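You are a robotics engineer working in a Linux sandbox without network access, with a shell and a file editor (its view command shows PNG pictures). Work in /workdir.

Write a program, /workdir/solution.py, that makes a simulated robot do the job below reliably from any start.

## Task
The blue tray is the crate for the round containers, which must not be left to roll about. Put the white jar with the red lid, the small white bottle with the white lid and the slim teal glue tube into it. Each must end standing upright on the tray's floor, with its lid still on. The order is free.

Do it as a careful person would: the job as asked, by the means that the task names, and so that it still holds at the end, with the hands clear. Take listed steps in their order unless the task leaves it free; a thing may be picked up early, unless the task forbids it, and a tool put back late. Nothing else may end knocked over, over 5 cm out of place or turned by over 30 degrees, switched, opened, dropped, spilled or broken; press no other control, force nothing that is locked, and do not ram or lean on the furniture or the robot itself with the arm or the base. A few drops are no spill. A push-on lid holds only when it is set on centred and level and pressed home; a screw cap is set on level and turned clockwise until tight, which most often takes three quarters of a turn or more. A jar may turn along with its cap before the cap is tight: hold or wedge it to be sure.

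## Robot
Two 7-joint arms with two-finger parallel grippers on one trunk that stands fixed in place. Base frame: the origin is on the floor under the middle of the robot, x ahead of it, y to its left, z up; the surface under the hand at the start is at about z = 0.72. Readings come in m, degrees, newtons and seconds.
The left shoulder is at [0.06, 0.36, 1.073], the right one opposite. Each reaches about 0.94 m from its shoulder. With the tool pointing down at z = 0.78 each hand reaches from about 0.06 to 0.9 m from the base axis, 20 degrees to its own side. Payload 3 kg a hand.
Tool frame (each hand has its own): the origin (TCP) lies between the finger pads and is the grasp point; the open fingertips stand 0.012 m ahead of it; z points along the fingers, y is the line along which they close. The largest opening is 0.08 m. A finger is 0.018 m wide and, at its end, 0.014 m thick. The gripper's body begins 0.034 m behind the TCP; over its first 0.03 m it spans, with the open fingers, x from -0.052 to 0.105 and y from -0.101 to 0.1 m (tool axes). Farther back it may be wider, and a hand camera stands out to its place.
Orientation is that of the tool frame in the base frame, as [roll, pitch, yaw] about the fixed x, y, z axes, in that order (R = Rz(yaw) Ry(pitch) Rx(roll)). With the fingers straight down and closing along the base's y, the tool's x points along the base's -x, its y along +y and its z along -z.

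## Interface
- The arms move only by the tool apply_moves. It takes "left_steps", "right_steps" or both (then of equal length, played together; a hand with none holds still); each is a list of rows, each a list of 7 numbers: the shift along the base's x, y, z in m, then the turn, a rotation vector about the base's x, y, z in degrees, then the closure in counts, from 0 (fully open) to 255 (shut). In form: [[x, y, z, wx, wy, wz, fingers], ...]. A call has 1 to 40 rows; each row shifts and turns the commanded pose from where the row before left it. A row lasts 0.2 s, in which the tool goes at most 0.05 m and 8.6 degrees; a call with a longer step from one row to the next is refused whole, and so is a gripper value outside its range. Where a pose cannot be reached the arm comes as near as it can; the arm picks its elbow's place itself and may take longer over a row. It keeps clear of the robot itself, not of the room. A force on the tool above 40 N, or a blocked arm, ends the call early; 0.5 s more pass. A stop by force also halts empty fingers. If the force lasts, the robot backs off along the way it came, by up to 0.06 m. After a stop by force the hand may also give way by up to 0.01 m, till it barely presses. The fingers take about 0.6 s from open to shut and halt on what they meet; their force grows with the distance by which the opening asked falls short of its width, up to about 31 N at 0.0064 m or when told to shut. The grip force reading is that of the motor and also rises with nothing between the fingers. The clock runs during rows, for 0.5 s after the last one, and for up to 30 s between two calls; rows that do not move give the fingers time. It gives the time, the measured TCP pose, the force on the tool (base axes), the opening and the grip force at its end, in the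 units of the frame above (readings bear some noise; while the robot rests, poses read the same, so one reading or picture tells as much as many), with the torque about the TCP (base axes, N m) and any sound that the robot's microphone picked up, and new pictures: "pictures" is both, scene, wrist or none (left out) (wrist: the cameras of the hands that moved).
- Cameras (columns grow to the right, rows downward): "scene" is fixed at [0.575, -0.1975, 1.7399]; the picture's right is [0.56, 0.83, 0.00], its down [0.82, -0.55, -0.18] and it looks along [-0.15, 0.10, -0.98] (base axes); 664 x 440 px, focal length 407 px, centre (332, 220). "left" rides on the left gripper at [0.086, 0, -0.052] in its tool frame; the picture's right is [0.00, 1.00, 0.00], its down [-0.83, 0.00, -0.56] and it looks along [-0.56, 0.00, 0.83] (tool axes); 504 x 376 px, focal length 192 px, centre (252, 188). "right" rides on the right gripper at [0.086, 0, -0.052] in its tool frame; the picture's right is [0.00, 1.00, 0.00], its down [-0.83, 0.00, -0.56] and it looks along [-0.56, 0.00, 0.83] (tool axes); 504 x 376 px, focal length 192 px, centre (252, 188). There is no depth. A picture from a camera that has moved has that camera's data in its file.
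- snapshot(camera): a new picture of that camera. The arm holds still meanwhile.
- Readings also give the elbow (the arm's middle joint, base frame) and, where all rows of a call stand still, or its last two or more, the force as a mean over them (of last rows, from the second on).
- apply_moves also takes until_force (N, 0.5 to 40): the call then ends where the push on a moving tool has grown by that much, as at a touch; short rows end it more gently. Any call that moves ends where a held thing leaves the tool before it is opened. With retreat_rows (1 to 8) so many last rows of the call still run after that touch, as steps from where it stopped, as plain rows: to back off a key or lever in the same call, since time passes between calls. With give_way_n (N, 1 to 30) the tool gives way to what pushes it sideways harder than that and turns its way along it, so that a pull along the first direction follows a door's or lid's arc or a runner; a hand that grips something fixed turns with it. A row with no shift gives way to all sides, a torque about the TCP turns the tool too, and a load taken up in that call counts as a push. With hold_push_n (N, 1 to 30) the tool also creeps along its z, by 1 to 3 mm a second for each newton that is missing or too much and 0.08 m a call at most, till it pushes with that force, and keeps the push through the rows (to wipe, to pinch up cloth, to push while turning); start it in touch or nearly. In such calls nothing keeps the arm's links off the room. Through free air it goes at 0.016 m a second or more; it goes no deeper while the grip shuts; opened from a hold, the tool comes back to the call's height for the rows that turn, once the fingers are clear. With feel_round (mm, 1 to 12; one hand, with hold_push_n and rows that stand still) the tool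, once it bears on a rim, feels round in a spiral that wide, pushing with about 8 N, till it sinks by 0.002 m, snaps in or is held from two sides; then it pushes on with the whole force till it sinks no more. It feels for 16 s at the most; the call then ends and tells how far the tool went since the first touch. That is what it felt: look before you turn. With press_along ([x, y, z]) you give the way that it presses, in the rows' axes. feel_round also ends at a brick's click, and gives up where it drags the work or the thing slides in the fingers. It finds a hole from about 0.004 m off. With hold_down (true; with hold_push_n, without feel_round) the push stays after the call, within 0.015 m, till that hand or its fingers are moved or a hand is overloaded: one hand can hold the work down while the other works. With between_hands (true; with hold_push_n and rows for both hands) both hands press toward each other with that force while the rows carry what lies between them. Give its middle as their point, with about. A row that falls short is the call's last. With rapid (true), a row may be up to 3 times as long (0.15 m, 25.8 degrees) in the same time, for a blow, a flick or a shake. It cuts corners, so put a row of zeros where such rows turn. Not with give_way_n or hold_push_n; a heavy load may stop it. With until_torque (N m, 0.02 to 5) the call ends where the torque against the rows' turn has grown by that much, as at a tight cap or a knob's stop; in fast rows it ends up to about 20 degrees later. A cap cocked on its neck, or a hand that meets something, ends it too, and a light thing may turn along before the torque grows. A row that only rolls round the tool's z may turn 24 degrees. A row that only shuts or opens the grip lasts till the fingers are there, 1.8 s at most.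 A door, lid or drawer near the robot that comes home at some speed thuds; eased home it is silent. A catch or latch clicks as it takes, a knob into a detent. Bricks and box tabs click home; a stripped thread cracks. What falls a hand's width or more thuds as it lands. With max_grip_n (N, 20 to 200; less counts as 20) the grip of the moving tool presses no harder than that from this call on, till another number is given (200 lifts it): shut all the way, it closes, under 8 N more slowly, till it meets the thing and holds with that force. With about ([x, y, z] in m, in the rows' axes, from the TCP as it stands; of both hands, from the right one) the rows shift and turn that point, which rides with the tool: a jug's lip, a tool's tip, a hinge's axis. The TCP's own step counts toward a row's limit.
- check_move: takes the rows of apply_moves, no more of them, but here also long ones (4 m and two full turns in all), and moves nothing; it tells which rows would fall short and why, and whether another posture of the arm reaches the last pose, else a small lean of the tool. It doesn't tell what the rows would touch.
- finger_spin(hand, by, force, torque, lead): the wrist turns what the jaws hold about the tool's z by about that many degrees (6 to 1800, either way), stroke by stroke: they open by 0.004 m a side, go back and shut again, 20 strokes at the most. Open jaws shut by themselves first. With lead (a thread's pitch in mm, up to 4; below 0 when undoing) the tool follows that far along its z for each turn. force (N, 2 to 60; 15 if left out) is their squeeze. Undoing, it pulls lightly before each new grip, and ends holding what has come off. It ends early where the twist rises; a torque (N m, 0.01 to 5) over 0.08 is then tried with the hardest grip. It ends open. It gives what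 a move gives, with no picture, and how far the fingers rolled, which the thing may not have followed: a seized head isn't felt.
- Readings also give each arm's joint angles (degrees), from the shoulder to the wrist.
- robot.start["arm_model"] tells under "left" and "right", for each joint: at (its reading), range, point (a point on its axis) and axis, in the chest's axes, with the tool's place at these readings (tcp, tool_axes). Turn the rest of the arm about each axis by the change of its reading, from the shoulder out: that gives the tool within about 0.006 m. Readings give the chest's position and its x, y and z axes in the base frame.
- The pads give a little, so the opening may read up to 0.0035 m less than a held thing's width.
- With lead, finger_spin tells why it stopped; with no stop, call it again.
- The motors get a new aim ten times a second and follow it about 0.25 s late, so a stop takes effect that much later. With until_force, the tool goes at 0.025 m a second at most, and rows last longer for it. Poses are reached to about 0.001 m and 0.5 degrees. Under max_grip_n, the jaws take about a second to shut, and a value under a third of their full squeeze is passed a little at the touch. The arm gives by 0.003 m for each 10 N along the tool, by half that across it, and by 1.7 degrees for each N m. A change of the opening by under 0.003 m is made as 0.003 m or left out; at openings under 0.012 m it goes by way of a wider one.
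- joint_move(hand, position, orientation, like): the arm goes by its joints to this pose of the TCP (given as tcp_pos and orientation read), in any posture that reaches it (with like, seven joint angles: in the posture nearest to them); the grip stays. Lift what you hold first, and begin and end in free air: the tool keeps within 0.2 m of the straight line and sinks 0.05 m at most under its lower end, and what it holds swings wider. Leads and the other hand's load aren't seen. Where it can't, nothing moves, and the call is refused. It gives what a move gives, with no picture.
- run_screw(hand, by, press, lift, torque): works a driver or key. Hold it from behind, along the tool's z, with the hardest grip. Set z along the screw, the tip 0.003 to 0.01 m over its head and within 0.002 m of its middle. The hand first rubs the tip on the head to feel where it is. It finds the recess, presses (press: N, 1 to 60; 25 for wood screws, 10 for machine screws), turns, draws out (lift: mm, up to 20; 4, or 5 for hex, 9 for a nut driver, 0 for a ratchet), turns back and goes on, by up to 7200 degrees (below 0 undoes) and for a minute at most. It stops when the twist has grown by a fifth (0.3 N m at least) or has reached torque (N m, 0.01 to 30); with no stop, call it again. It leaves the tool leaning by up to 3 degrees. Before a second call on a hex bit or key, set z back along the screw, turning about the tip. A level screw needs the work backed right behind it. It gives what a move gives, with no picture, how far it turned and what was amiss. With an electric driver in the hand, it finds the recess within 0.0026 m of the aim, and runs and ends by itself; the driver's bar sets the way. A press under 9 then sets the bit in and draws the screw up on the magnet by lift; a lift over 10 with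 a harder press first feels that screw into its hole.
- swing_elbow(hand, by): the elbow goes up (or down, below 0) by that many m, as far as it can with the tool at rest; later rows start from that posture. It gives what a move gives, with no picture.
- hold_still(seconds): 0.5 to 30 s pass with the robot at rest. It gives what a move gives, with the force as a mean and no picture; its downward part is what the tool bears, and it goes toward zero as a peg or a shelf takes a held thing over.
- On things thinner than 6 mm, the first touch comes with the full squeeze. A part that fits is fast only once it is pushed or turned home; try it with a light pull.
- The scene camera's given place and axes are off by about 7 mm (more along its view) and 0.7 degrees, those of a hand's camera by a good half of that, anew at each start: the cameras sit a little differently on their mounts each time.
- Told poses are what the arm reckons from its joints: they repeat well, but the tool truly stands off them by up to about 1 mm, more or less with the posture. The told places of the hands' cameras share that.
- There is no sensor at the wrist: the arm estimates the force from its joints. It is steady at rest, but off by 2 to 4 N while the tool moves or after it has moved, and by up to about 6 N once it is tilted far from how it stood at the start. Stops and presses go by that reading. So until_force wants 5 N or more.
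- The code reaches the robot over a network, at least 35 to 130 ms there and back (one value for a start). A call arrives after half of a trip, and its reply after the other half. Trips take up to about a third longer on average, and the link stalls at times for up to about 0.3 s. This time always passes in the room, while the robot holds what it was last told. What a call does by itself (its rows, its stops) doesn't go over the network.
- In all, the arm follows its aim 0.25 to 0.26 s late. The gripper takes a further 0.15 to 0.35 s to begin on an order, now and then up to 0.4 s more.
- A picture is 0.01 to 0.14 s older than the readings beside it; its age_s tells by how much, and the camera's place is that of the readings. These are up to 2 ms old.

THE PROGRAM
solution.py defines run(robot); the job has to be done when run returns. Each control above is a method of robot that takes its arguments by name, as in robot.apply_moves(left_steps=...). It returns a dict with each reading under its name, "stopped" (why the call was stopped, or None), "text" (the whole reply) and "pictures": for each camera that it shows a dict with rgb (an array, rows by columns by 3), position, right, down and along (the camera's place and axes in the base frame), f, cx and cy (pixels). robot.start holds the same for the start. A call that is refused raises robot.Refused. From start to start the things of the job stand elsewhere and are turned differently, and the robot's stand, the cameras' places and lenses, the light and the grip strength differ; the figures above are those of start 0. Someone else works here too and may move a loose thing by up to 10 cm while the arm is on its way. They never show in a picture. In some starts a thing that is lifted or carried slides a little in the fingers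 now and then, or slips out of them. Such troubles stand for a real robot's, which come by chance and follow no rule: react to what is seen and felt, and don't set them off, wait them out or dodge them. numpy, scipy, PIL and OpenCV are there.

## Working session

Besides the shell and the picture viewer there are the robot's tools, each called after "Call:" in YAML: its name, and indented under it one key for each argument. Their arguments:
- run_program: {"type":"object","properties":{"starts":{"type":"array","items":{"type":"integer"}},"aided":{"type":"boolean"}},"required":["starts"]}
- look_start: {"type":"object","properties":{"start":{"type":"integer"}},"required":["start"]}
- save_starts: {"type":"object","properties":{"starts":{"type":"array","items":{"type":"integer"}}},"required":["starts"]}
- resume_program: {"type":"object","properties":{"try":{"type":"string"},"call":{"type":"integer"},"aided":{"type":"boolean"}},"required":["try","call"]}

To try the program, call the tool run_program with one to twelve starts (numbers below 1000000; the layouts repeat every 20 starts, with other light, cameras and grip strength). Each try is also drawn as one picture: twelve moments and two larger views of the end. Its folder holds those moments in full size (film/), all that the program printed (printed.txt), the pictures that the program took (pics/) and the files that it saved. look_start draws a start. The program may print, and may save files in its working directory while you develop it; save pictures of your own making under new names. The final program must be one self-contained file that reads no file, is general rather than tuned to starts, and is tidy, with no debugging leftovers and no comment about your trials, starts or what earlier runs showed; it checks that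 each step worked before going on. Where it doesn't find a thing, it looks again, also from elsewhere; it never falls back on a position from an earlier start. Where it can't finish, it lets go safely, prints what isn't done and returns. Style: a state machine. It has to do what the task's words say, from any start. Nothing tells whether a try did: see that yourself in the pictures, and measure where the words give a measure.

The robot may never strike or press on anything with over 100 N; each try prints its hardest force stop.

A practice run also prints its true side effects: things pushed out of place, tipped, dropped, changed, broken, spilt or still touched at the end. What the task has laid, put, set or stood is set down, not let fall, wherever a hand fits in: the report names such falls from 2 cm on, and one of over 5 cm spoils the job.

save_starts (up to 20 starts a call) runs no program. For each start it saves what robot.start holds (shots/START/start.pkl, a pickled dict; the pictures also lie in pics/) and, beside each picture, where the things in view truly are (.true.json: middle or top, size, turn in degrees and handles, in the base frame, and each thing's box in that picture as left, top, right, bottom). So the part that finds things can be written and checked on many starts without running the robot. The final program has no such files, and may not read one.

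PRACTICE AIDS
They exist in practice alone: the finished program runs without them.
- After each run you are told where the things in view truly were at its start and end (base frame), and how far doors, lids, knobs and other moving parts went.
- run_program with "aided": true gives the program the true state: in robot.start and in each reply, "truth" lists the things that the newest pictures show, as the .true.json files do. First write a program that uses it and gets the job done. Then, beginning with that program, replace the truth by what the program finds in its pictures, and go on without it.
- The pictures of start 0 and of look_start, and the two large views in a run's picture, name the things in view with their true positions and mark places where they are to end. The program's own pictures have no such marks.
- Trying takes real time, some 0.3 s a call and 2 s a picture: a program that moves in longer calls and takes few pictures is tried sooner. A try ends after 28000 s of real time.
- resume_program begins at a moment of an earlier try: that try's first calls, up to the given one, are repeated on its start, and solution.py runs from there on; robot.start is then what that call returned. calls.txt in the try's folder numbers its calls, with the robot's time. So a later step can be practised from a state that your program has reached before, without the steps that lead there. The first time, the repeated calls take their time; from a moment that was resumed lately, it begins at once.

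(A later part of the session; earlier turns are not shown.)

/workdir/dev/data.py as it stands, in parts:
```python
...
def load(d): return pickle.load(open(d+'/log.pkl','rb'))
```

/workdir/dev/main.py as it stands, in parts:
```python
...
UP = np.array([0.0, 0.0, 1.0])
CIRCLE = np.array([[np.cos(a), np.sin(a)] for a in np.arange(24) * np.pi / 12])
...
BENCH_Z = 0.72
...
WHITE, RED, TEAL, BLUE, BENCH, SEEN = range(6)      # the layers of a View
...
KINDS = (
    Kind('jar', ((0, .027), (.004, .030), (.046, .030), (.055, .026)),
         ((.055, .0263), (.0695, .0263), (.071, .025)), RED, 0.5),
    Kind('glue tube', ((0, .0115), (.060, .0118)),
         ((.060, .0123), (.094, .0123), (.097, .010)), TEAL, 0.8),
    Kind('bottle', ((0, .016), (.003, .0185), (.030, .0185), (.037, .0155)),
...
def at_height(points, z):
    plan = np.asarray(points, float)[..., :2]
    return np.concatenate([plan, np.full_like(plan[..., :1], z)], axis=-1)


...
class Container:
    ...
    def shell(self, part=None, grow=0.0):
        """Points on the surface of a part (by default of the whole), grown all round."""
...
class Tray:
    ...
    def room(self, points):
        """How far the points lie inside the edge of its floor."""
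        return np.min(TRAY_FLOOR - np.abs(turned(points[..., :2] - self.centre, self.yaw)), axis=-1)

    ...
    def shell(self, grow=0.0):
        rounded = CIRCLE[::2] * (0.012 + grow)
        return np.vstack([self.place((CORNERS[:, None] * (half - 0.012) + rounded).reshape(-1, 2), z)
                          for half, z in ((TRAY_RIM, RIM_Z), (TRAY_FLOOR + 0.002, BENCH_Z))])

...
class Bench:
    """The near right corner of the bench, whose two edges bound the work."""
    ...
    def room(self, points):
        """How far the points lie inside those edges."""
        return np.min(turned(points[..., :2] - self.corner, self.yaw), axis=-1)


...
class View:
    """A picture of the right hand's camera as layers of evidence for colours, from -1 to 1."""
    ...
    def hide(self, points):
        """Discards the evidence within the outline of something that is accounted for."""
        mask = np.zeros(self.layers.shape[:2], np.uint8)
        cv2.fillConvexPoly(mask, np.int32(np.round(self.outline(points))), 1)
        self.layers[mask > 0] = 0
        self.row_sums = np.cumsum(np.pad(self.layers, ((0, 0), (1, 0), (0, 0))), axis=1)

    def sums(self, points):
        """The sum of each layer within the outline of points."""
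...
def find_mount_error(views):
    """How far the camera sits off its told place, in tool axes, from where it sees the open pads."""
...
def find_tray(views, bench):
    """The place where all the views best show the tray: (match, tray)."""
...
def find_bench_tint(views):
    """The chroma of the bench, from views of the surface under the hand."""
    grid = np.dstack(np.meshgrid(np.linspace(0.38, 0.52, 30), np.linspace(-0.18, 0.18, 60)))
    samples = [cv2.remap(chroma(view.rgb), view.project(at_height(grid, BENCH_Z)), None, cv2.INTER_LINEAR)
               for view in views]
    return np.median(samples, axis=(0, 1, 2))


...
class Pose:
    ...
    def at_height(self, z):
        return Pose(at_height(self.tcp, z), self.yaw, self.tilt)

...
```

Call:
run_program:
  starts: [0,10,24,29,33,37]
  aided: true

```text
start 0: the program ran to its end; ended at 1587 s after 847 calls; force stops 0; side effects: bead pot tipped; picture: runs/034_start0/film.png
truly, at the start (base frame, m): bead pot middle [0.431, 0.087, 0.754], turned -90.0 degrees; sorting tray top [0.621, -0.219, 0.724], turned -68.0 degrees; pill bottle middle [0.431, -0.063, 0.745], turned -90.0 degrees; glue stick middle [0.302, -0.222, 0.768], turned 74.0 degrees; bead pot lid middle [0.431, 0.087, 0.785], turned -90.0 degrees; clip box middle [0.605, 0.178, 0.733], turned -10.0 degrees; kitchen scale tare button middle [0.614, -0.02, 0.739], slid to -0.0 (shut 0.0, open 0.002); kitchen scale middle [0.7, 0.035, 0.729], turned -90.0 degrees; pill bottle lid middle [0.431, -0.063, 0.767], turned -90.0 degrees; long toy block middle [0.63, 0.26, 0.735], turned -65.0 degrees; sorting tray middle [0.621, -0.219, 0.74], turned -68.0 degrees; checker board middle [0.775, 0.25, 0.725], turned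 -86.0 degrees; CLR button middle [0.922, 0.08, 0.771], slid to -0.0 (shut 0.0, open 0.002); CAL button middle [0.922, 0.13, 0.771], slid to -0.0 (shut 0.0, open 0.002); console power switch middle [0.931, 0.005, 0.792], turned to -22.0 degrees (shut -22.0, open 22.0); SCAN button middle [0.922, 0.18, 0.771], slid to -0.0 (shut 0.0, open 0.002)
truly, at the end (base frame, m): bead pot middle [0.035, 0.697, 0.03], turned 32.0 degrees; sorting tray top [0.621, -0.219, 0.724], turned -68.0 degrees; pill bottle middle [0.579, -0.238, 0.749], turned -58.0 degrees; glue stick middle [0.302, -0.222, 0.768], turned 74.0 degrees; pill bottle lid middle [0.579, -0.238, 0.771], turned -58.0 degrees; sorting tray middle [0.621, -0.219, 0.74], turned -68.0 degrees
truly, parts that move: kitchen scale tare button slides from 0 (shut) to 2 (open) mm: -0 at the start, -0 to -0 on the way, -0 at the end; CLR button slides from 0 (shut) to 2 (open) mm: -0 at the start, -0 to -0 on the way, -0 at the end; CAL button slides from 0 (shut) to 2 (open) mm: -0 at the start, -0 to -0 on the way, -0 at the end; console power switch turns from -22 (shut) to 22 (open) degrees: -22 at the start, -22 to -22 on the way, -22 at the end; SCAN button slides from 0 (shut) to 2 (open) mm: -0 at the start, -0 to -0 on the way, -0 at the end
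carry was interrupted: the jar has left the fingers
grasp was interrupted: the grip is not as wide as the glue tube
grasp was interrupted: the grip is not as wide as the glue tube
grasp was interrupted: the grip is not as wide as the glue tube
grasp was interrupted: the grip is not as wide as the glue tube
grasp was interrupted: the grip is not as wide as the glue tube
grasp was interrupted: the grip is not as wide as the glue tube
grasp was interrupted: the grip is not as wide as the glue tube
grasp was interrupted: the grip is not as wide as the glue tube
grasp was interrupted: the grip is not as wide as the glue tube
grasp was interrupted: the grip is not as wide as the glue tube
grasp was interrupted: the grip is not as wide as the glue tube
grasp was interrupted: the grip is not as wide as the glue tube
grasp was interrupted: the grip is not as wide as the glue tube
grasp was interrupted: the grip is not as wide as the glue tube
grasp was interrupted: the grip is not as wide as the glue tube
grasp was interrupted: the grip is not as wide as the glue tube
grasp was interrupted: the grip is not as wide as the glue tube
grasp was interrupted: the grip is not as wide as the glue tube
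grasp was interrupted: the grip is not as wide as the glue tube
grasp was interrupted: the grip is not as wide as the glue tube
Not done: the jar was not seen standing in the tray.
Not done: the glue tube was not seen standing in the tray.

start 10: the program ran to its end; ended at 365 s after 212 calls; force stops 0; side effects: none; picture: runs/034_start10/film.png
truly, at the start (base frame, m): bead pot middle [0.431, 0.137, 0.754], turned -90.0 degrees; sorting tray top [0.596, -0.153, 0.724], turned -172.0 degrees; pill bottle middle [0.431, -0.013, 0.745], turned -90.0 degrees; glue stick middle [0.39, -0.148, 0.768], turned -37.0 degrees; clip box middle [0.605, 0.228, 0.733], turned -10.0 degrees; bead pot lid middle [0.431, 0.137, 0.785], turned -90.0 degrees; long toy block middle [0.63, 0.31, 0.735], turned -65.0 degrees; kitchen scale middle [0.7, 0.085, 0.729], turned -90.0 degrees; kitchen scale tare button middle [0.614, 0.03, 0.739], slid to -0.0 (shut 0.0, open 0.002); checker board middle [0.775, 0.3, 0.725], turned -86.0 degrees; pill bottle lid middle [0.431, -0.013, 0.767], turned -90.0 degrees; sorting tray middle [0.596, -0.153, 0.74], turned -172.0 degrees; SCAN button middle [0.922, 0.23, 0.771], slid to -0.0 (shut 0.0, open 0.002); CAL button middle [0.922, 0.18, 0.771], slid to -0.0 (shut 0.0, open 0.002); CLR button middle [0.922, 0.13, 0.771], slid to -0.0 (shut 0.0, open 0.002); console power switch middle [0.931, 0.055, 0.792], turned to -22.0 degrees (shut -22.0, open 22.0)
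truly, at the end (base frame, m): bead pot middle [0.621, -0.116, 0.758], turned -92.0 degrees; sorting tray top [0.596, -0.153, 0.724], turned -172.0 degrees; pill bottle middle [0.593, -0.225, 0.749], turned -67.0 degrees; glue stick middle [0.541, -0.11, 0.772], turned -66.0 degrees; pill bottle lid middle [0.593, -0.225, 0.771], turned -67.0 degrees; bead pot lid middle [0.621, -0.116, 0.789], turned -92.0 degrees; sorting tray middle [0.596, -0.153, 0.74], turned -172.0 degrees
truly, parts that move: kitchen scale tare button slides from 0 (shut) to 2 (open) mm: -0 at the start, -0 to -0 on the way, -0 at the end; SCAN button slides from 0 (shut) to 2 (open) mm: -0 at the start, -0 to -0 on the way, -0 at the end; CAL button slides from 0 (shut) to 2 (open) mm: -0 at the start, -0 to -0 on the way, -0 at the end; CLR button slides from 0 (shut) to 2 (open) mm: -0 at the start, -0 to -0 on the way, -0 at the end; console power switch turns from -22 (shut) to 22 (open) degrees: -22 at the start, -22 to -22 on the way, -22 at the end
carry was interrupted: the bottle has left the fingers
set_down was interrupted: the container touched down too high
Done: all three containers stand in the tray.

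start 24: the program ran to its end; ended at 278 s after 149 calls; force stops 0; side effects: glue stick bin4 tipped; glue stick bin4 is still touched; glue stick bin4 was dropped, not set down; picture: runs/034_start24/film.png
truly, at the start (base frame, m): bead pot middle [0.431, 0.137, 0.754], turned -90.0 degrees; sorting tray top [0.591, -0.176, 0.724], turned 171.0 degrees; pill bottle middle [0.431, -0.013, 0.745], turned -90.0 degrees; glue stick middle [0.405, 0.033, 0.768], turned -85.0 degrees; clip box middle [0.605, 0.228, 0.733], turned -10.0 degrees; long toy block middle [0.63, 0.31, 0.735], turned -65.0 degrees; kitchen scale middle [0.7, 0.085, 0.729], turned -90.0 degrees; checker board middle [0.775, 0.3, 0.725], turned -86.0 degrees; bead pot lid middle [0.431, 0.137, 0.785], turned -90.0 degrees; kitchen scale tare button middle [0.614, 0.03, 0.739], slid to -0.0 (shut 0.0, open 0.002); sorting tray middle [0.591, -0.176, 0.74], turned 171.0 degrees; SCAN button middle [0.922, 0.23, 0.771], slid to -0.0 (shut 0.0, open 0.002); pill bottle lid middle [0.431, -0.013, 0.767], turned -90.0 degrees; CAL button middle [0.922, 0.18, 0.771], slid to -0.0 (shut 0.0, open 0.002); CLR button middle [0.922, 0.13, 0.771], slid to -0.0 (shut 0.0, open 0.002)
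truly, at the end (base frame, m): bead pot middle [0.562, -0.218, 0.758], turned -56.0 degrees; sorting tray top [0.591, -0.176, 0.724], turned 171.0 degrees; pill bottle middle [0.617, -0.153, 0.749], turned -97.0 degrees; glue stick middle [0.184, 0.045, 0.084], turned 73.0 degrees; bead pot lid middle [0.562, -0.218, 0.789], turned -56.0 degrees; pill bottle lid middle [0.617, -0.153, 0.771], turned -97.0 degrees; sorting tray middle [0.591, -0.176, 0.74], turned 171.0 degrees
truly, parts that move: kitchen scale tare button slides from 0 (shut) to 2 (open) mm: -0 at the start, -0 to -0 on the way, -0 at the end; SCAN button slides from 0 (shut) to 2 (open) mm: -0 at the start, -0 to -0 on the way, -0 at the end; CAL button slides from 0 (shut) to 2 (open) mm: -0 at the start, -0 to -0 on the way, -0 at the end; CLR button slides from 0 (shut) to 2 (open) mm: -0 at the start, -0 to -0 on the way, -0 at the end
carry was interrupted: the glue tube has left the fingers
Not done: the glue tube was not seen standing in the tray.

start 29: the program ran to its end; ended at 386 s after 224 calls; force stops 0; side effects: none; picture: runs/034_start29/film.png
truly, at the start (base frame, m): bead pot middle [0.431, 0.137, 0.754], turned -90.0 degrees; sorting tray top [0.592, -0.169, 0.724], turned 95.0 degrees; pill bottle middle [0.431, -0.013, 0.745], turned -90.0 degrees; glue stick middle [0.417, -0.066, 0.768], turned 66.0 degrees; bead pot lid middle [0.431, 0.137, 0.785], turned -90.0 degrees; kitchen scale tare button middle [0.614, 0.03, 0.739], slid to -0.0 (shut 0.0, open 0.002); clip box middle [0.605, 0.228, 0.733], turned -10.0 degrees; kitchen scale middle [0.7, 0.085, 0.729], turned -90.0 degrees; pill bottle lid middle [0.431, -0.013, 0.767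], turned -90.0 degrees; long toy block middle [0.63, 0.31, 0.735], turned -65.0 degrees; checker board middle [0.775, 0.3, 0.725], turned -86.0 degrees; sorting tray middle [0.592, -0.169, 0.74], turned 95.0 degrees; CLR button middle [0.922, 0.13, 0.771], slid to -0.0 (shut 0.0, open 0.002); CAL button middle [0.922, 0.18, 0.771], slid to -0.0 (shut 0.0, open 0.002); console power switch middle [0.931, 0.055, 0.792], turned to -22.0 degrees (shut -22.0, open 22.0); SCAN button middle [0.922, 0.23, 0.771], slid to -0.0 (shut 0.0, open 0.002)
truly, at the end (base frame, m): bead pot middle [0.646, -0.157, 0.758], turned -94.0 degrees; sorting tray top [0.592, -0.169, 0.724], turned 95.0 degrees; pill bottle middle [0.538, -0.178, 0.749], turned -39.0 degrees; glue stick middle [0.593, -0.208, 0.772], turned -87.0 degrees; pill bottle lid middle [0.538, -0.178, 0.771], turned -39.0 degrees; bead pot lid middle [0.646, -0.157, 0.789], turned -94.0 degrees; sorting tray middle [0.592, -0.169, 0.74], turned 95.0 degrees
truly, parts that move: kitchen scale tare button slides from 0 (shut) to 2 (open) mm: -0 at the start, -0 to -0 on the way, -0 at the end; CLR button slides from 0 (shut) to 2 (open) mm: -0 at the start, -0 to -0 on the way, -0 at the end; CAL button slides from 0 (shut) to 2 (open) mm: -0 at the start, -0 to -0 on the way, -0 at the end; console power switch turns from -22 (shut) to 22 (open) degrees: -22 at the start, -22 to -22 on the way, -22 at the end; SCAN button slides from 0 (shut) to 2 (open) mm: -0 at the start, -0 to -0 on the way, -0 at the end
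carry was interrupted: the glue tube has left the fingers
lift was interrupted: stopped in row 6 (right hand): the held thing left the tool; the commanded pose is now the measured one
Done: all three containers stand in the tray.

start 33: the program ran to its end; ended at 476 s after 283 calls; force stops 0; side effects: none; picture: runs/034_start33/film.png
truly, at the start (base frame, m): bead pot middle [0.431, 0.187, 0.754], turned -90.0 degrees; sorting tray top [0.616, -0.116, 0.724], turned -177.0 degrees; pill bottle middle [0.431, 0.037, 0.745], turned -90.0 degrees; glue stick middle [0.321, 0.039, 0.768], turned 62.0 degrees; bead pot lid middle [0.431, 0.187, 0.785], turned -90.0 degrees; pill bottle lid middle [0.431, 0.037, 0.767], turned -90.0 degrees; clip box middle [0.605, 0.278, 0.733], turned -10.0 degrees; sorting tray middle [0.616, -0.116, 0.74], turned -177.0 degrees; kitchen scale tare button middle [0.614, 0.08, 0.739], slid to -0.0 (shut 0.0, open 0.002); long toy block middle [0.63, 0.36, 0.735], turned -65.0 degrees; kitchen scale middle [0.7, 0.135, 0.729], turned -90.0 degrees; checker board middle [0.775, 0.35, 0.725], turned -86.0 degrees
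truly, at the end (base frame, m): bead pot middle [0.644, -0.08, 0.758], turned -86.0 degrees; sorting tray top [0.616, -0.116, 0.724], turned -177.0 degrees; pill bottle middle [0.586, -0.166, 0.749], turned -30.0 degrees; glue stick middle [0.563, -0.067, 0.772], turned -32.0 degrees; pill bottle lid middle [0.586, -0.166, 0.771], turned -30.0 degrees; bead pot lid middle [0.644, -0.08, 0.789], turned -86.0 degrees; sorting tray middle [0.616, -0.116, 0.74], turned -177.0 degrees
truly, parts that move: kitchen scale tare button slides from 0 (shut) to 2 (open) mm: -0 at the start, -0 to -0 on the way, -0 at the end; console power switch turns from -22 (shut) to 22 (open) degrees: -22 at the start, -22 to -22 on the way, -22 at the end; CLR button slides from 0 (shut) to 2 (open) mm: -0 at the start, -0 to -0 on the way, -0 at the end; CAL button slides from 0 (shut) to 2 (open) mm: -0 at the start, -0 to -0 on the way, -0 at the end; SCAN button slides from 0 (shut) to 2 (open) mm: -0 at the start, -0 to -0 on the way, -0 at the end
lift was interrupted: the glue tube has left the fingers
carry was interrupted: the glue tube has left the fingers
lift was interrupted: stopped in row 5 (right hand): the held thing left the tool; the commanded pose is now the measured one
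Done: all three containers stand in the tray.

start 37: the program ran to its end; ended at 216 s after 122 calls; force stops 0; side effects: bead pot tipped; bead pot is still touched; bead pot was dropped, not set down; picture: runs/034_start37/film.png
truly, at the start (base frame, m): bead pot middle [0.381, 0.137, 0.754], turned -90.0 degrees; sorting tray top [0.605, -0.189, 0.724], turned 176.0 degrees; pill bottle middle [0.381, -0.013, 0.745], turned -90.0 degrees; glue stick middle [0.451, -0.183, 0.768], turned 25.0 degrees; kitchen scale middle [0.65, 0.085, 0.729], turned -90.0 degrees; kitchen scale tare button middle [0.564, 0.03, 0.739], slid to -0.0 (shut 0.0, open 0.002); clip box middle [0.555, 0.228, 0.733], turned -10.0 degrees; CLR button middle [0.872, 0.13, 0.771], slid to -0.0 (shut 0.0, open 0.002); CAL button middle [0.872, 0.18, 0.771], slid to -0.0 (shut 0.0, open 0.002); long toy block middle [0.58, 0.31, 0.735], turned -65.0 degrees; bead pot lid middle [0.381, 0.137, 0.785], turned -90.0 degrees; checker board middle [0.725, 0.3, 0.725], turned -86.0 degrees; SCAN button middle [0.872, 0.23, 0.771], slid to -0.0 (shut 0.0, open 0.002); pill bottle lid middle [0.381, -0.013, 0.767], turned -90.0 degrees; sorting tray middle [0.605, -0.189, 0.74], turned 176.0 degrees; camera console cord middle [0.879, -0.099, 0.727]
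truly, at the end (base frame, m): bead pot middle [0.199, 0.186, 0.73], turned -106.0 degrees; sorting tray top [0.605, -0.189, 0.724], turned 176.0 degrees; pill bottle middle [0.628, -0.166, 0.749], turned -135.0 degrees; glue stick middle [0.571, -0.123, 0.772], turned 14.0 degrees; pill bottle lid middle [0.628, -0.166, 0.771], turned -135.0 degrees; sorting tray middle [0.605, -0.189, 0.74], turned 176.0 degrees
truly, parts that move: kitchen scale tare button slides from 0 (shut) to 2 (open) mm: -0 at the start, -0 to -0 on the way, -0 at the end; CLR button slides from 0 (shut) to 2 (open) mm: -0 at the start, -0 to -0 on the way, -0 at the end; CAL button slides from 0 (shut) to 2 (open) mm: -0 at the start, -0 to -0 on the way, -0 at the end; SCAN button slides from 0 (shut) to 2 (open) mm: -0 at the start, -0 to -0 on the way, -0 at the end; console power switch turns from -22 (shut) to 22 (open) degrees: -22 at the start, -22 to -22 on the way, -22 at the end
carry was interrupted: the jar has left the fingers
Not done: the jar was not seen standing in the tray.
```

```bash
cd /workdir && cp dev/main.py solution.py && for d in runs/034_*; do echo "== $d"; grep -A1 -E '^RELEASE' $d/out.txt | grep apply | awk '{print $5,$6,$7,$8,$9,$10}' | tr '\n' ';'; echo; grep '!!' $d/out.txt | cut -c1-120; done
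```

```text
== runs/034_start0
[0.5786, -0.2384, 0.7511] [179.8, 0.2, -179.7];
  !! staged drop jar 0
  !! the jar has left the fingers
  !! the grip is not as wide as the glue tube
  !! the grip is not as wide as the glue tube
  !! the grip is not as wide as the glue tube
  !! the grip is not as wide as the glue tube
  !! the grip is not as wide as the glue tube
  !! the grip is not as wide as the glue tube
  !! the grip is not as wide as the glue tube
  !! the grip is not as wide as the glue tube
  !! the grip is not as wide as the glue tube
  !! the grip is not as wide as the glue tube
  !! the grip is not as wide as the glue tube
  !! the grip is not as wide as the glue tube
  !! the grip is not as wide as the glue tube
  !! the grip is not as wide as the glue tube
  !! the grip is not as wide as the glue tube
  !! the grip is not as wide as the glue tube
  !! the grip is not as wide as the glue tube
  !! the grip is not as wide as the glue tube
  !! the grip is not as wide as the glue tube
  !! the grip is not as wide as the glue tube
== runs/034_start10
[0.4028, -0.0014, 0.7464] [-179.8, -0.1, 168.9];[0.3536, -0.2157, 0.7517] [-179.7, -60.1, 84.0];[0.6194, -0.1168, 0.768] [179.8, -0.1, -178.4];[0.5403, -0.1111, 0.7937] [179.6, 0.0, -176.1];[0.5933, -0.224, 0.7494] [180.0, -0.1, -89.9];
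  !! staged drop bottle 0
  !! the bottle has left the fingers
  !! the container touched down too high
== runs/034_start24
[0.6178, -0.1523, 0.7526] [-179.8, 0.0, 179.3];[0.5621, -0.2184, 0.7675] [179.9, -0.1, -142.6];
  !! staged drop glue tube 0
  !! the glue tube has left the fingers
== runs/034_start29
[0.6451, -0.1572, 0.7677] [-179.7, 0.1, -179.9];[0.4398, 0.1607, 0.742] [179.9, 0.0, 110.1];[0.3527, -0.1805, 0.776] [-179.7, -69.9, 83.8];[0.5378, -0.1781, 0.7492] [-179.6, 0.0, -175.1];[0.5944, -0.2083, 0.7932] [-179.9, 0.0, -175.4];
  !! staged drop glue tube 0
  !! the glue tube has left the fingers
  !! stopped in row 6 (right hand): the held thing left the tool; the commanded pose is now the measured one
== runs/034_start33
[0.6406, -0.0806, 0.8049] [179.7, -0.1, 179.7];[0.4986, 0.1938, 0.7583] [-179.9, 0.0, 179.9];[0.3544, -0.1559, 0.7426] [-179.7, 0.0, -70.1];[0.3763, -0.1403, 0.7789] [179.7, -70.1, 84.6];[0.5847, -0.1682, 0.7497] [179.9, -0.2, -133.0];[0.5597, -0.0664, 0.7933] [179.9, -0.1, 172.5];
  !! the glue tube has left the fingers
  !! staged drop glue tube 0
  !! the glue tube has left the fingers
  !! stopped in row 5 (right hand): the held thing left the tool; the commanded pose is now the measured one
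== runs/034_start37
[0.6298, -0.1659, 0.7501] [-180.0, 0.0, -180.0];[0.5711, -0.1236, 0.7932] [-179.8, -0.3, 164.3];
  !! staged drop jar 0
  !! the jar has left the fingers
```

```bash
cd /workdir && n=$(grep -n 'APPROACH GLUE' runs/034_start0/out.txt | sed -n 1p | cut -d: -f1); sed -n "$((n-4)),$((n+22))p" runs/034_start0/out.txt | cut -c1-260; python - <<'EOF'
import pickle,numpy as np
L=pickle.load(open('runs/034_start0/log.pkl','rb'))
k=[i for i,(s,r,t) in enumerate(L) if s.startswith('grasp glue')][0]
for i in range(k-5,k+1):
    s,r,t=L[i]; print(i,s[:16].ljust(16),r['right_tcp_pos'],r['right_orientation'],r['right_joint angles'],r['right_elbow'])
EOF
grep -n 'joint_move' runs/034_start0/calls.txt | head -3 | cut -c1-300
```

```text
      tray 0.9 (array([ 0.6258, -0.227 ]), 112.0)
     joint 0 t 196.0 [0.3214, 0.1403, 1.0002] [179.7, 0.0, 180.0] gap 0.0798 F [1.4, -0.3, -1.0]  
PLAN BOTTLE
      spots ['glue tube'] 0.01 0.0418 [ 0.651 -0.199  0.724] 0
APPROACH GLUE TUBE
     apply 10 t 199.1 [0.2999, -0.2236, 0.9098] [-179.9, 0.0, 179.2] gap 0.0798 F [1.4, 0.7, -0.6]  
    #40 apply 1 t 199.9 [0.3, -0.2233, 0.91] [-179.8, 0.0, 179.2] gap 0.0798 F [0.8, 0.9, -0.8]  
        truth [('bead', [0.035, 0.697, 0.03], 97), ('glue', [0.302, -0.222, 0.768], 0), ('pill', [0.579, -0.238, 0.749], 0), ('sort', [0.621, -0.219, 0.74], 0)]
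      contain glue tube 0.83 (array([ 0.3017, -0.2216,  0.72  ]), array([0., 0., 1.]))
     apply 2 t 201.0 [0.3003, -0.2238, 0.8865] [-180.0, 0.0, 179.6] gap 0.0798 F [2.0, 0.4, 0.5]  
     apply 1 t 201.8 [0.3004, -0.2238, 0.8866] [-180.0, 0.0, 179.6] gap 0.0798 F [1.7, 0.5, -0.1]  
    #41 apply 1 t 202.7 [0.3004, -0.2238, 0.8866] [-180.0, 0.0, 179.6] gap 0.0798 F [1.7, 0.5, -0.1]  
        truth [('bead', [0.035, 0.697, 0.03], 97), ('glue', [0.302, -0.222, 0.768], 0), ('pill', [0.579, -0.238, 0.749], 0), ('sort', [0.621, -0.219, 0.74], 0)]
      contain jar 0.01 (array([ 0.4348, -0.1918,  0.791 ]), array([-0., -0., -1.]))
      contain glue tube 0.84 (array([ 0.3017, -0.2215,  0.72  ]), array([0., 0., 1.]))
      contain bottle -1.0 None
GRASP GLUE TUBE
     apply 2 t 204.8 [0.3004, -0.2238, 0.8866] [-180.0, 0.0, 179.6] gap 0.0798 F [1.7, 0.5, 0.0]  
     apply 1 t 205.6 [0.3019, -0.2221, 0.8868] [-180.0, 0.0, 179.6] gap 0.0798 F [2.0, 0.1, -0.3]  
     apply 20 t 207.0 [0.3016, -0.2216, 0.872] [-180.0, 0.0, 179.6] gap 0.0798 F [0.6, -0.4, 0.9]  
    #42 apply 1 t 207.8 [0.3015, -0.2217, 0.872] [-180.0, 0.0, 179.6] gap 0.0798 F [0.6, -0.4, 0.8]  
        truth [('bead', [0.035, 0.697, 0.03], 97), ('glue', [0.302, -0.222, 0.768], 0), ('pill', [0.579, -0.238, 0.749], 0), ('sort', [0.621, -0.219, 0.74], 0)]
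     apply 2 t 209.7 [0.3015, -0.2217, 0.872] [-180.0, 0.0, 179.6] gap 0.0 F [0.5, -0.5, 0.8]  
     apply 2 t 211.5 [0.3015, -0.2217, 0.872] [-180.0, 0.0, 179.6] gap 0.0802 F [0.5, -0.5, 0.7]  
  !! the grip is not as wide as the glue tube
RECOVER GLUE TUBE
     apply 1 t 212.3 [0.3013, -0.2215, 0.8899] [-180.0, 0.1, 179.6] gap 0.0802 F [0.7, 0.4, -1.5]  
37 survey bottle    [0.3003, -0.2007, 0.9999] [-179.9, 0.1, -179.9] [22.5, -45.4, 12.4, 168.8, 10.4, 56.3, 25.3] [-0.1019, -0.4079, 1.352]
38 survey bottle    [0.2792, -0.0394, 1.0004] [-179.9, 0.1, -179.8] [27.6, -25.1, 28.5, 152.8, 15.0, 50.6, 44.0] [-0.0189, -0.3569, 1.3899]
39 survey bottle    [0.3211, 0.1403, 0.9997] [179.9, 0.1, 179.9] [25.7, 9.0, 37.7, 120.5, -7.0, 52.4, 67.4] [0.141, -0.265, 1.3751]
40 approach glue tu [0.3, -0.2233, 0.91] [-179.8, 0.0, 179.2] [71.0, -46.1, -56.0, 173.6, -51.5, 50.1, 64.9] [0.061, -0.567, 1.3249]
41 approach glue tu [0.3004, -0.2238, 0.8866] [-180.0, 0.0, 179.6] [75.2, -42.7, -63.7, 173.7, -58.0, 45.7, 67.6] [0.0839, -0.5599, 1.3301]
42 grasp glue tube  [0.3015, -0.2217, 0.872] [-180.0, 0.0, 179.6] [75.6, -35.1, -63.9, 173.7, -56.6, 38.2, 66.9] [0.0941, -0.526, 1.352]
16:16 28.9 s joint_move
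62:62 113.9 s joint_move
106:106 196.0 s joint_move
```

```bash
cd /workdir && n=$(grep -n '0.4986, 0.1938' runs/034_start33/out.txt | head -1 | cut -d: -f1); sed -n "$((n-16)),$((n+2))p" runs/034_start33/out.txt | cut -c1-200; echo ......; n=$(grep -n 'too high' runs/034_start10/out.txt | head -1 | cut -d: -f1); sed -n "$((n-22)),$((n+3))p" runs/034_start10/out.txt | cut -c1-230
```

```text
     apply 4 t 133.7 [0.4289, 0.0381, 0.8201] [-179.8, 0.0, 167.3] gap 0.0329 F [2.5, 1.7, -0.7]  
    #28 apply 1 t 134.5 [0.4289, 0.0385, 0.8201] [-179.9, 0.0, 167.4] gap 0.0325 F [1.9, 1.6, -0.4]  
        truth [('bead', [0.644, -0.08, 0.758], 0), ('glue', [0.328, 0.104, 0.733], 90), ('pill', [0.431, 0.038, 0.808], 4), ('sort', [0.616, -0.116, 0.74], 0)]
      slide bottle 0.49 0.007
     apply 1 t 135.3 [0.4289, 0.0382, 0.8277] [-179.9, 0.0, 167.4] gap 0.0325 F [3.1, 2.7, -0.6]  
    #29 apply 1 t 136.2 [0.4288, 0.0384, 0.8276] [-179.9, 0.0, 167.4] gap 0.0325 F [3.0, 2.8, -0.4]  
        truth [('bead', [0.644, -0.08, 0.758], 0), ('glue', [0.328, 0.104, 0.733], 90), ('pill', [0.431, 0.038, 0.816], 4), ('sort', [0.616, -0.116, 0.74], 0)]
      slide bottle 0.48 0.007
CARRY BOTTLE
     apply 6 t 138.0 [0.4973, 0.1943, 0.8278] [179.7, -0.2, 179.9] gap 0.0322 F [1.3, 2.9, 0.4]  
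    #30 apply 1 t 138.8 [0.4977, 0.1941, 0.8281] [179.6, -0.2, 179.9] gap 0.0322 F [1.5, 3.0, 0.2]  
        truth [('bead', [0.644, -0.08, 0.758], 0), ('glue', [0.328, 0.104, 0.733], 90), ('pill', [0.5, 0.194, 0.815], 4), ('sort', [0.616, -0.116, 0.74], 0)]
      slide bottle 0.55 0.01
SET_DOWN BOTTLE
     apply 1 t 139.7 [0.4978, 0.1941, 0.828] [-179.9, 0.0, 179.9] gap 0.0322 F [1.1, 2.7, 0.7]  
     apply 13 t 142.9 [0.4983, 0.1941, 0.763] [-179.9, 0.0, 179.9] gap 0.0322 F [0.6, 2.5, 0.1]  
     apply 22 t 144.6 [0.4986, 0.1938, 0.7583] [-179.9, 0.0, 179.9] gap 0.0322 F [0.8, 2.3, 0.2] stopped in row 5 (right hand): the force on the tool changed by as much as was asked; the commanded pos
RELEASE BOTTLE
     apply 2 t 146.0 [0.4986, 0.1938, 0.7583] [-179.9, 0.0, 179.9] gap 0.0514 F [0.9, 2.3, -0.3]  
......
      contain bottle 0.77 (array([ 0.4175, -0.0045,  0.7385]), array([-0.98,  0.19,  0.  ]))
GRASP BOTTLE
     apply 2 t 82.7 [0.4026, -0.0016, 0.813] [179.7, -0.1, 168.9] gap 0.0667 F [1.2, 0.9, 0.7]  
     apply 1 t 83.5 [0.4028, -0.0018, 0.8129] [-179.8, 0.1, 168.8] gap 0.0667 F [0.6, 1.1, 0.5]  
     apply 14 t 87.0 [0.4033, -0.0014, 0.7468] [179.7, -0.1, 168.8] gap 0.0667 F [0.4, 0.9, 0.7]  
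     apply 2 t 88.5 [0.4033, -0.0015, 0.7467] [179.7, -0.1, 168.8] gap 0.0359 F [0.5, 0.7, 0.6]  
LIFT BOTTLE
     apply 6 t 90.3 [0.4028, -0.0016, 0.853] [-179.8, 0.0, 168.8] gap 0.0359 F [-0.1, 0.4, 0.0]  
    #18 apply 1 t 91.0 [0.4027, -0.0014, 0.8529] [-179.8, 0.1, 168.8] gap 0.0359 F [-0.3, 0.4, 0.2]  
        truth [('bead', [0.431, 0.137, 0.754], 0), ('glue', [0.39, -0.148, 0.768], 0), ('pill', [0.392, 0.001, 0.845], 95), ('sort', [0.596, -0.153, 0.74], 0)]
      slide bottle 0.77 -0.003
CARRY BOTTLE
     apply 9 t 93.4 [0.5981, 0.1381, 0.8532] [179.8, -0.4, 110.0] gap 0.0359 F [-0.7, 1.5, -0.4]  
    #19 apply 1 t 94.2 [0.5977, 0.138, 0.8532] [179.8, -0.4, 110.1] gap 0.0359 F [-0.6, 1.7, 0.4]  
        truth [('bead', [0.431, 0.137, 0.754], 0), ('glue', [0.39, -0.148, 0.768], 0), ('pill', [0.594, 0.148, 0.845], 94), ('sort', [0.596, -0.153, 0.74], 0)]
      slide bottle 0.5 -0.003
SET_DOWN BOTTLE
     apply 1 t 95.0 [0.5963, 0.1394, 0.8536] [-179.9, 0.3, 109.8] gap 0.0359 F [0.6, 0.4, 0.8]  
     apply 21 t 99.5 [0.5966, 0.1398, 0.7643] [-179.9, -0.2, 109.8] gap 0.0359 F [-0.8, 0.6, 0.5] stopped in row 20 (right hand): the force on the tool changed by as much as was asked; the commanded pose now  
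    #20 apply 1 t 100.3 [0.5968, 0.1393, 0.7643] [-179.8, -0.2, 109.8] gap 0.0359 F [-0.1, -0.2, -0.2]  
        truth [('bead', [0.431, 0.137, 0.754], 0), ('glue', [0.39, -0.148, 0.768], 0), ('pill', [0.593, 0.15, 0.756], 94), ('sort', [0.596, -0.153, 0.74], 0)]
      slide bottle 0.51 0.001
  !! the container touched down too high
RECOVER BOTTLE
     apply 2 t 101.3 [0.5968, 0.1394, 0.7643] [-179.8, -0.2, 109.8] gap 0.0359 F [-0.1, -0.2, -0.2]  
SURVEY BOTTLE
```

```bash
cd /workdir && cat > dev/t32.py <<'EOF'
# bare share of discs on the bench against their true distance from the scale
import sys,glob,pickle,re; sys.path.insert(0,'dev')
from main import *
rows=[]
files=sorted(glob.glob('runs/0*/log.pkl'))
seen=set()
for f in files[::-1]:
    s=int(re.search(r'start(\d+)',f)[1])
    if s in seen or len(seen)>=45: continue
    try: L=pickle.load(open(f,'rb'))
    except Exception: continue
    pre=[r for st,r,t in L if st.startswith('prepare')]
    sv=[(r,t) for st,r,t in L if st.startswith('survey')][2:4]
    if len(pre)<3 or len(sv)<2 or 'bead pot' not in sv[1][1]: continue
    seen.add(s)
    v0=[View(r) for r in pre[:2]]; me=find_mount_error(v0); me=np.zeros(3) if me is None else me
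    tint=find_bench_tint([View(r,0.,me) for r in pre[:2]])
    views=[View(r,tint,me) for r,_ in sv]; T=sv[1][1]
    j=np.array(T['bead pot']['centre'][:2]); corner=j+(-.15,-.426)
    for k,n in zip(KINDS,('bead pot','glue stick','pill bottle')):
        if n in T:
            for v in views: v.hide(Container(k,at_height(T[n]['centre'],BENCH_Z),UP).shell(grow=.002))
    bench=Bench(corner,0.); m,tray=find_tray(views,bench)
    for v in views: v.hide(tray.shell(grow=.004))
    for gx in np.arange(.07,.33,.03):
        for gy in np.arange(.08,.45,.03):
            p=corner+(gx,gy)
            if tray.room(p)>-.06: continue
            d=np.linalg.norm(np.maximum(np.abs(p-j-(.269,-.052))-(.10,.075),0))
            o=[]
            for r in (.07,.11):
                pts=at_height(np.maximum((gx,gy)+r*CIRCLE,.012)+corner,BENCH_Z)
                su=sum(v.sums(pts) for v in views); o.append(su[BENCH]/(su[SEEN]+100))
            rows.append((s,d,*o))
R=np.array(rows); np.set_printoptions(precision=2,suppress=True); print(len(seen),sorted(seen))
for a,b in ((0,.02),(.02,.04),(.04,.06),(.06,.08),(.08,.11),(.11,1)):
    m=(R[:,1]>=a)&(R[:,1]<b); print(a,b,m.sum(),'r.07',np.percentile(R[m,2],[0,2,10,50,90,100]),'r.11',np.percentile(R[m,3],[0,2,10,50,90,100]))
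print('per start median far',np.sort([np.median(R[(R[:,0]==s)&(R[:,1]>.11),3]) for s in seen]))
EOF
python dev/t32.py
```

```text
45 [0, 2, 4, 9, 10, 13, 14, 17, 18, 24, 29, 33, 37, 46, 48, 49, 53, 54, 55, 56, 57, 58, 59, 60, 61, 62, 63, 64, 65, 66, 67, 68, 69, 70, 71, 72, 73, 74, 75, 76, 77, 78, 79, 80, 130]
0 0.02 261 r.07 [0.15 0.19 0.26 0.36 0.59 0.68] r.11 [0.25 0.28 0.31 0.37 0.57 0.71]
0.02 0.04 225 r.07 [0.59 0.65 0.68 0.73 0.77 0.81] r.11 [0.45 0.5  0.53 0.59 0.68 0.74]
0.04 0.06 67 r.07 [0.77 0.78 0.81 0.85 0.95 0.96] r.11 [0.64 0.67 0.71 0.76 0.86 0.88]
0.06 0.08 303 r.07 [0.86 0.89 0.93 0.96 0.98 0.98] r.11 [0.66 0.72 0.75 0.8  0.91 0.95]
0.08 0.11 326 r.07 [0.86 0.91 0.94 0.97 0.98 0.99] r.11 [0.84 0.89 0.92 0.95 0.98 0.99]
0.11 1 3047 r.07 [0.47 0.74 0.88 0.97 0.98 0.99] r.11 [0.61 0.76 0.88 0.97 0.99 0.99]
per start median far [0.79 0.85 0.91 0.91 0.92 0.93 0.93 0.93 0.93 0.94 0.95 0.95 0.95 0.95
 0.95 0.95 0.95 0.96 0.96 0.96 0.96 0.96 0.96 0.96 0.96 0.96 0.96 0.97
 0.97 0.97 0.97 0.97 0.97 0.98 0.98 0.98 0.98 0.98 0.98 0.99 0.99 0.99
 0.99 0.99 0.99]
```

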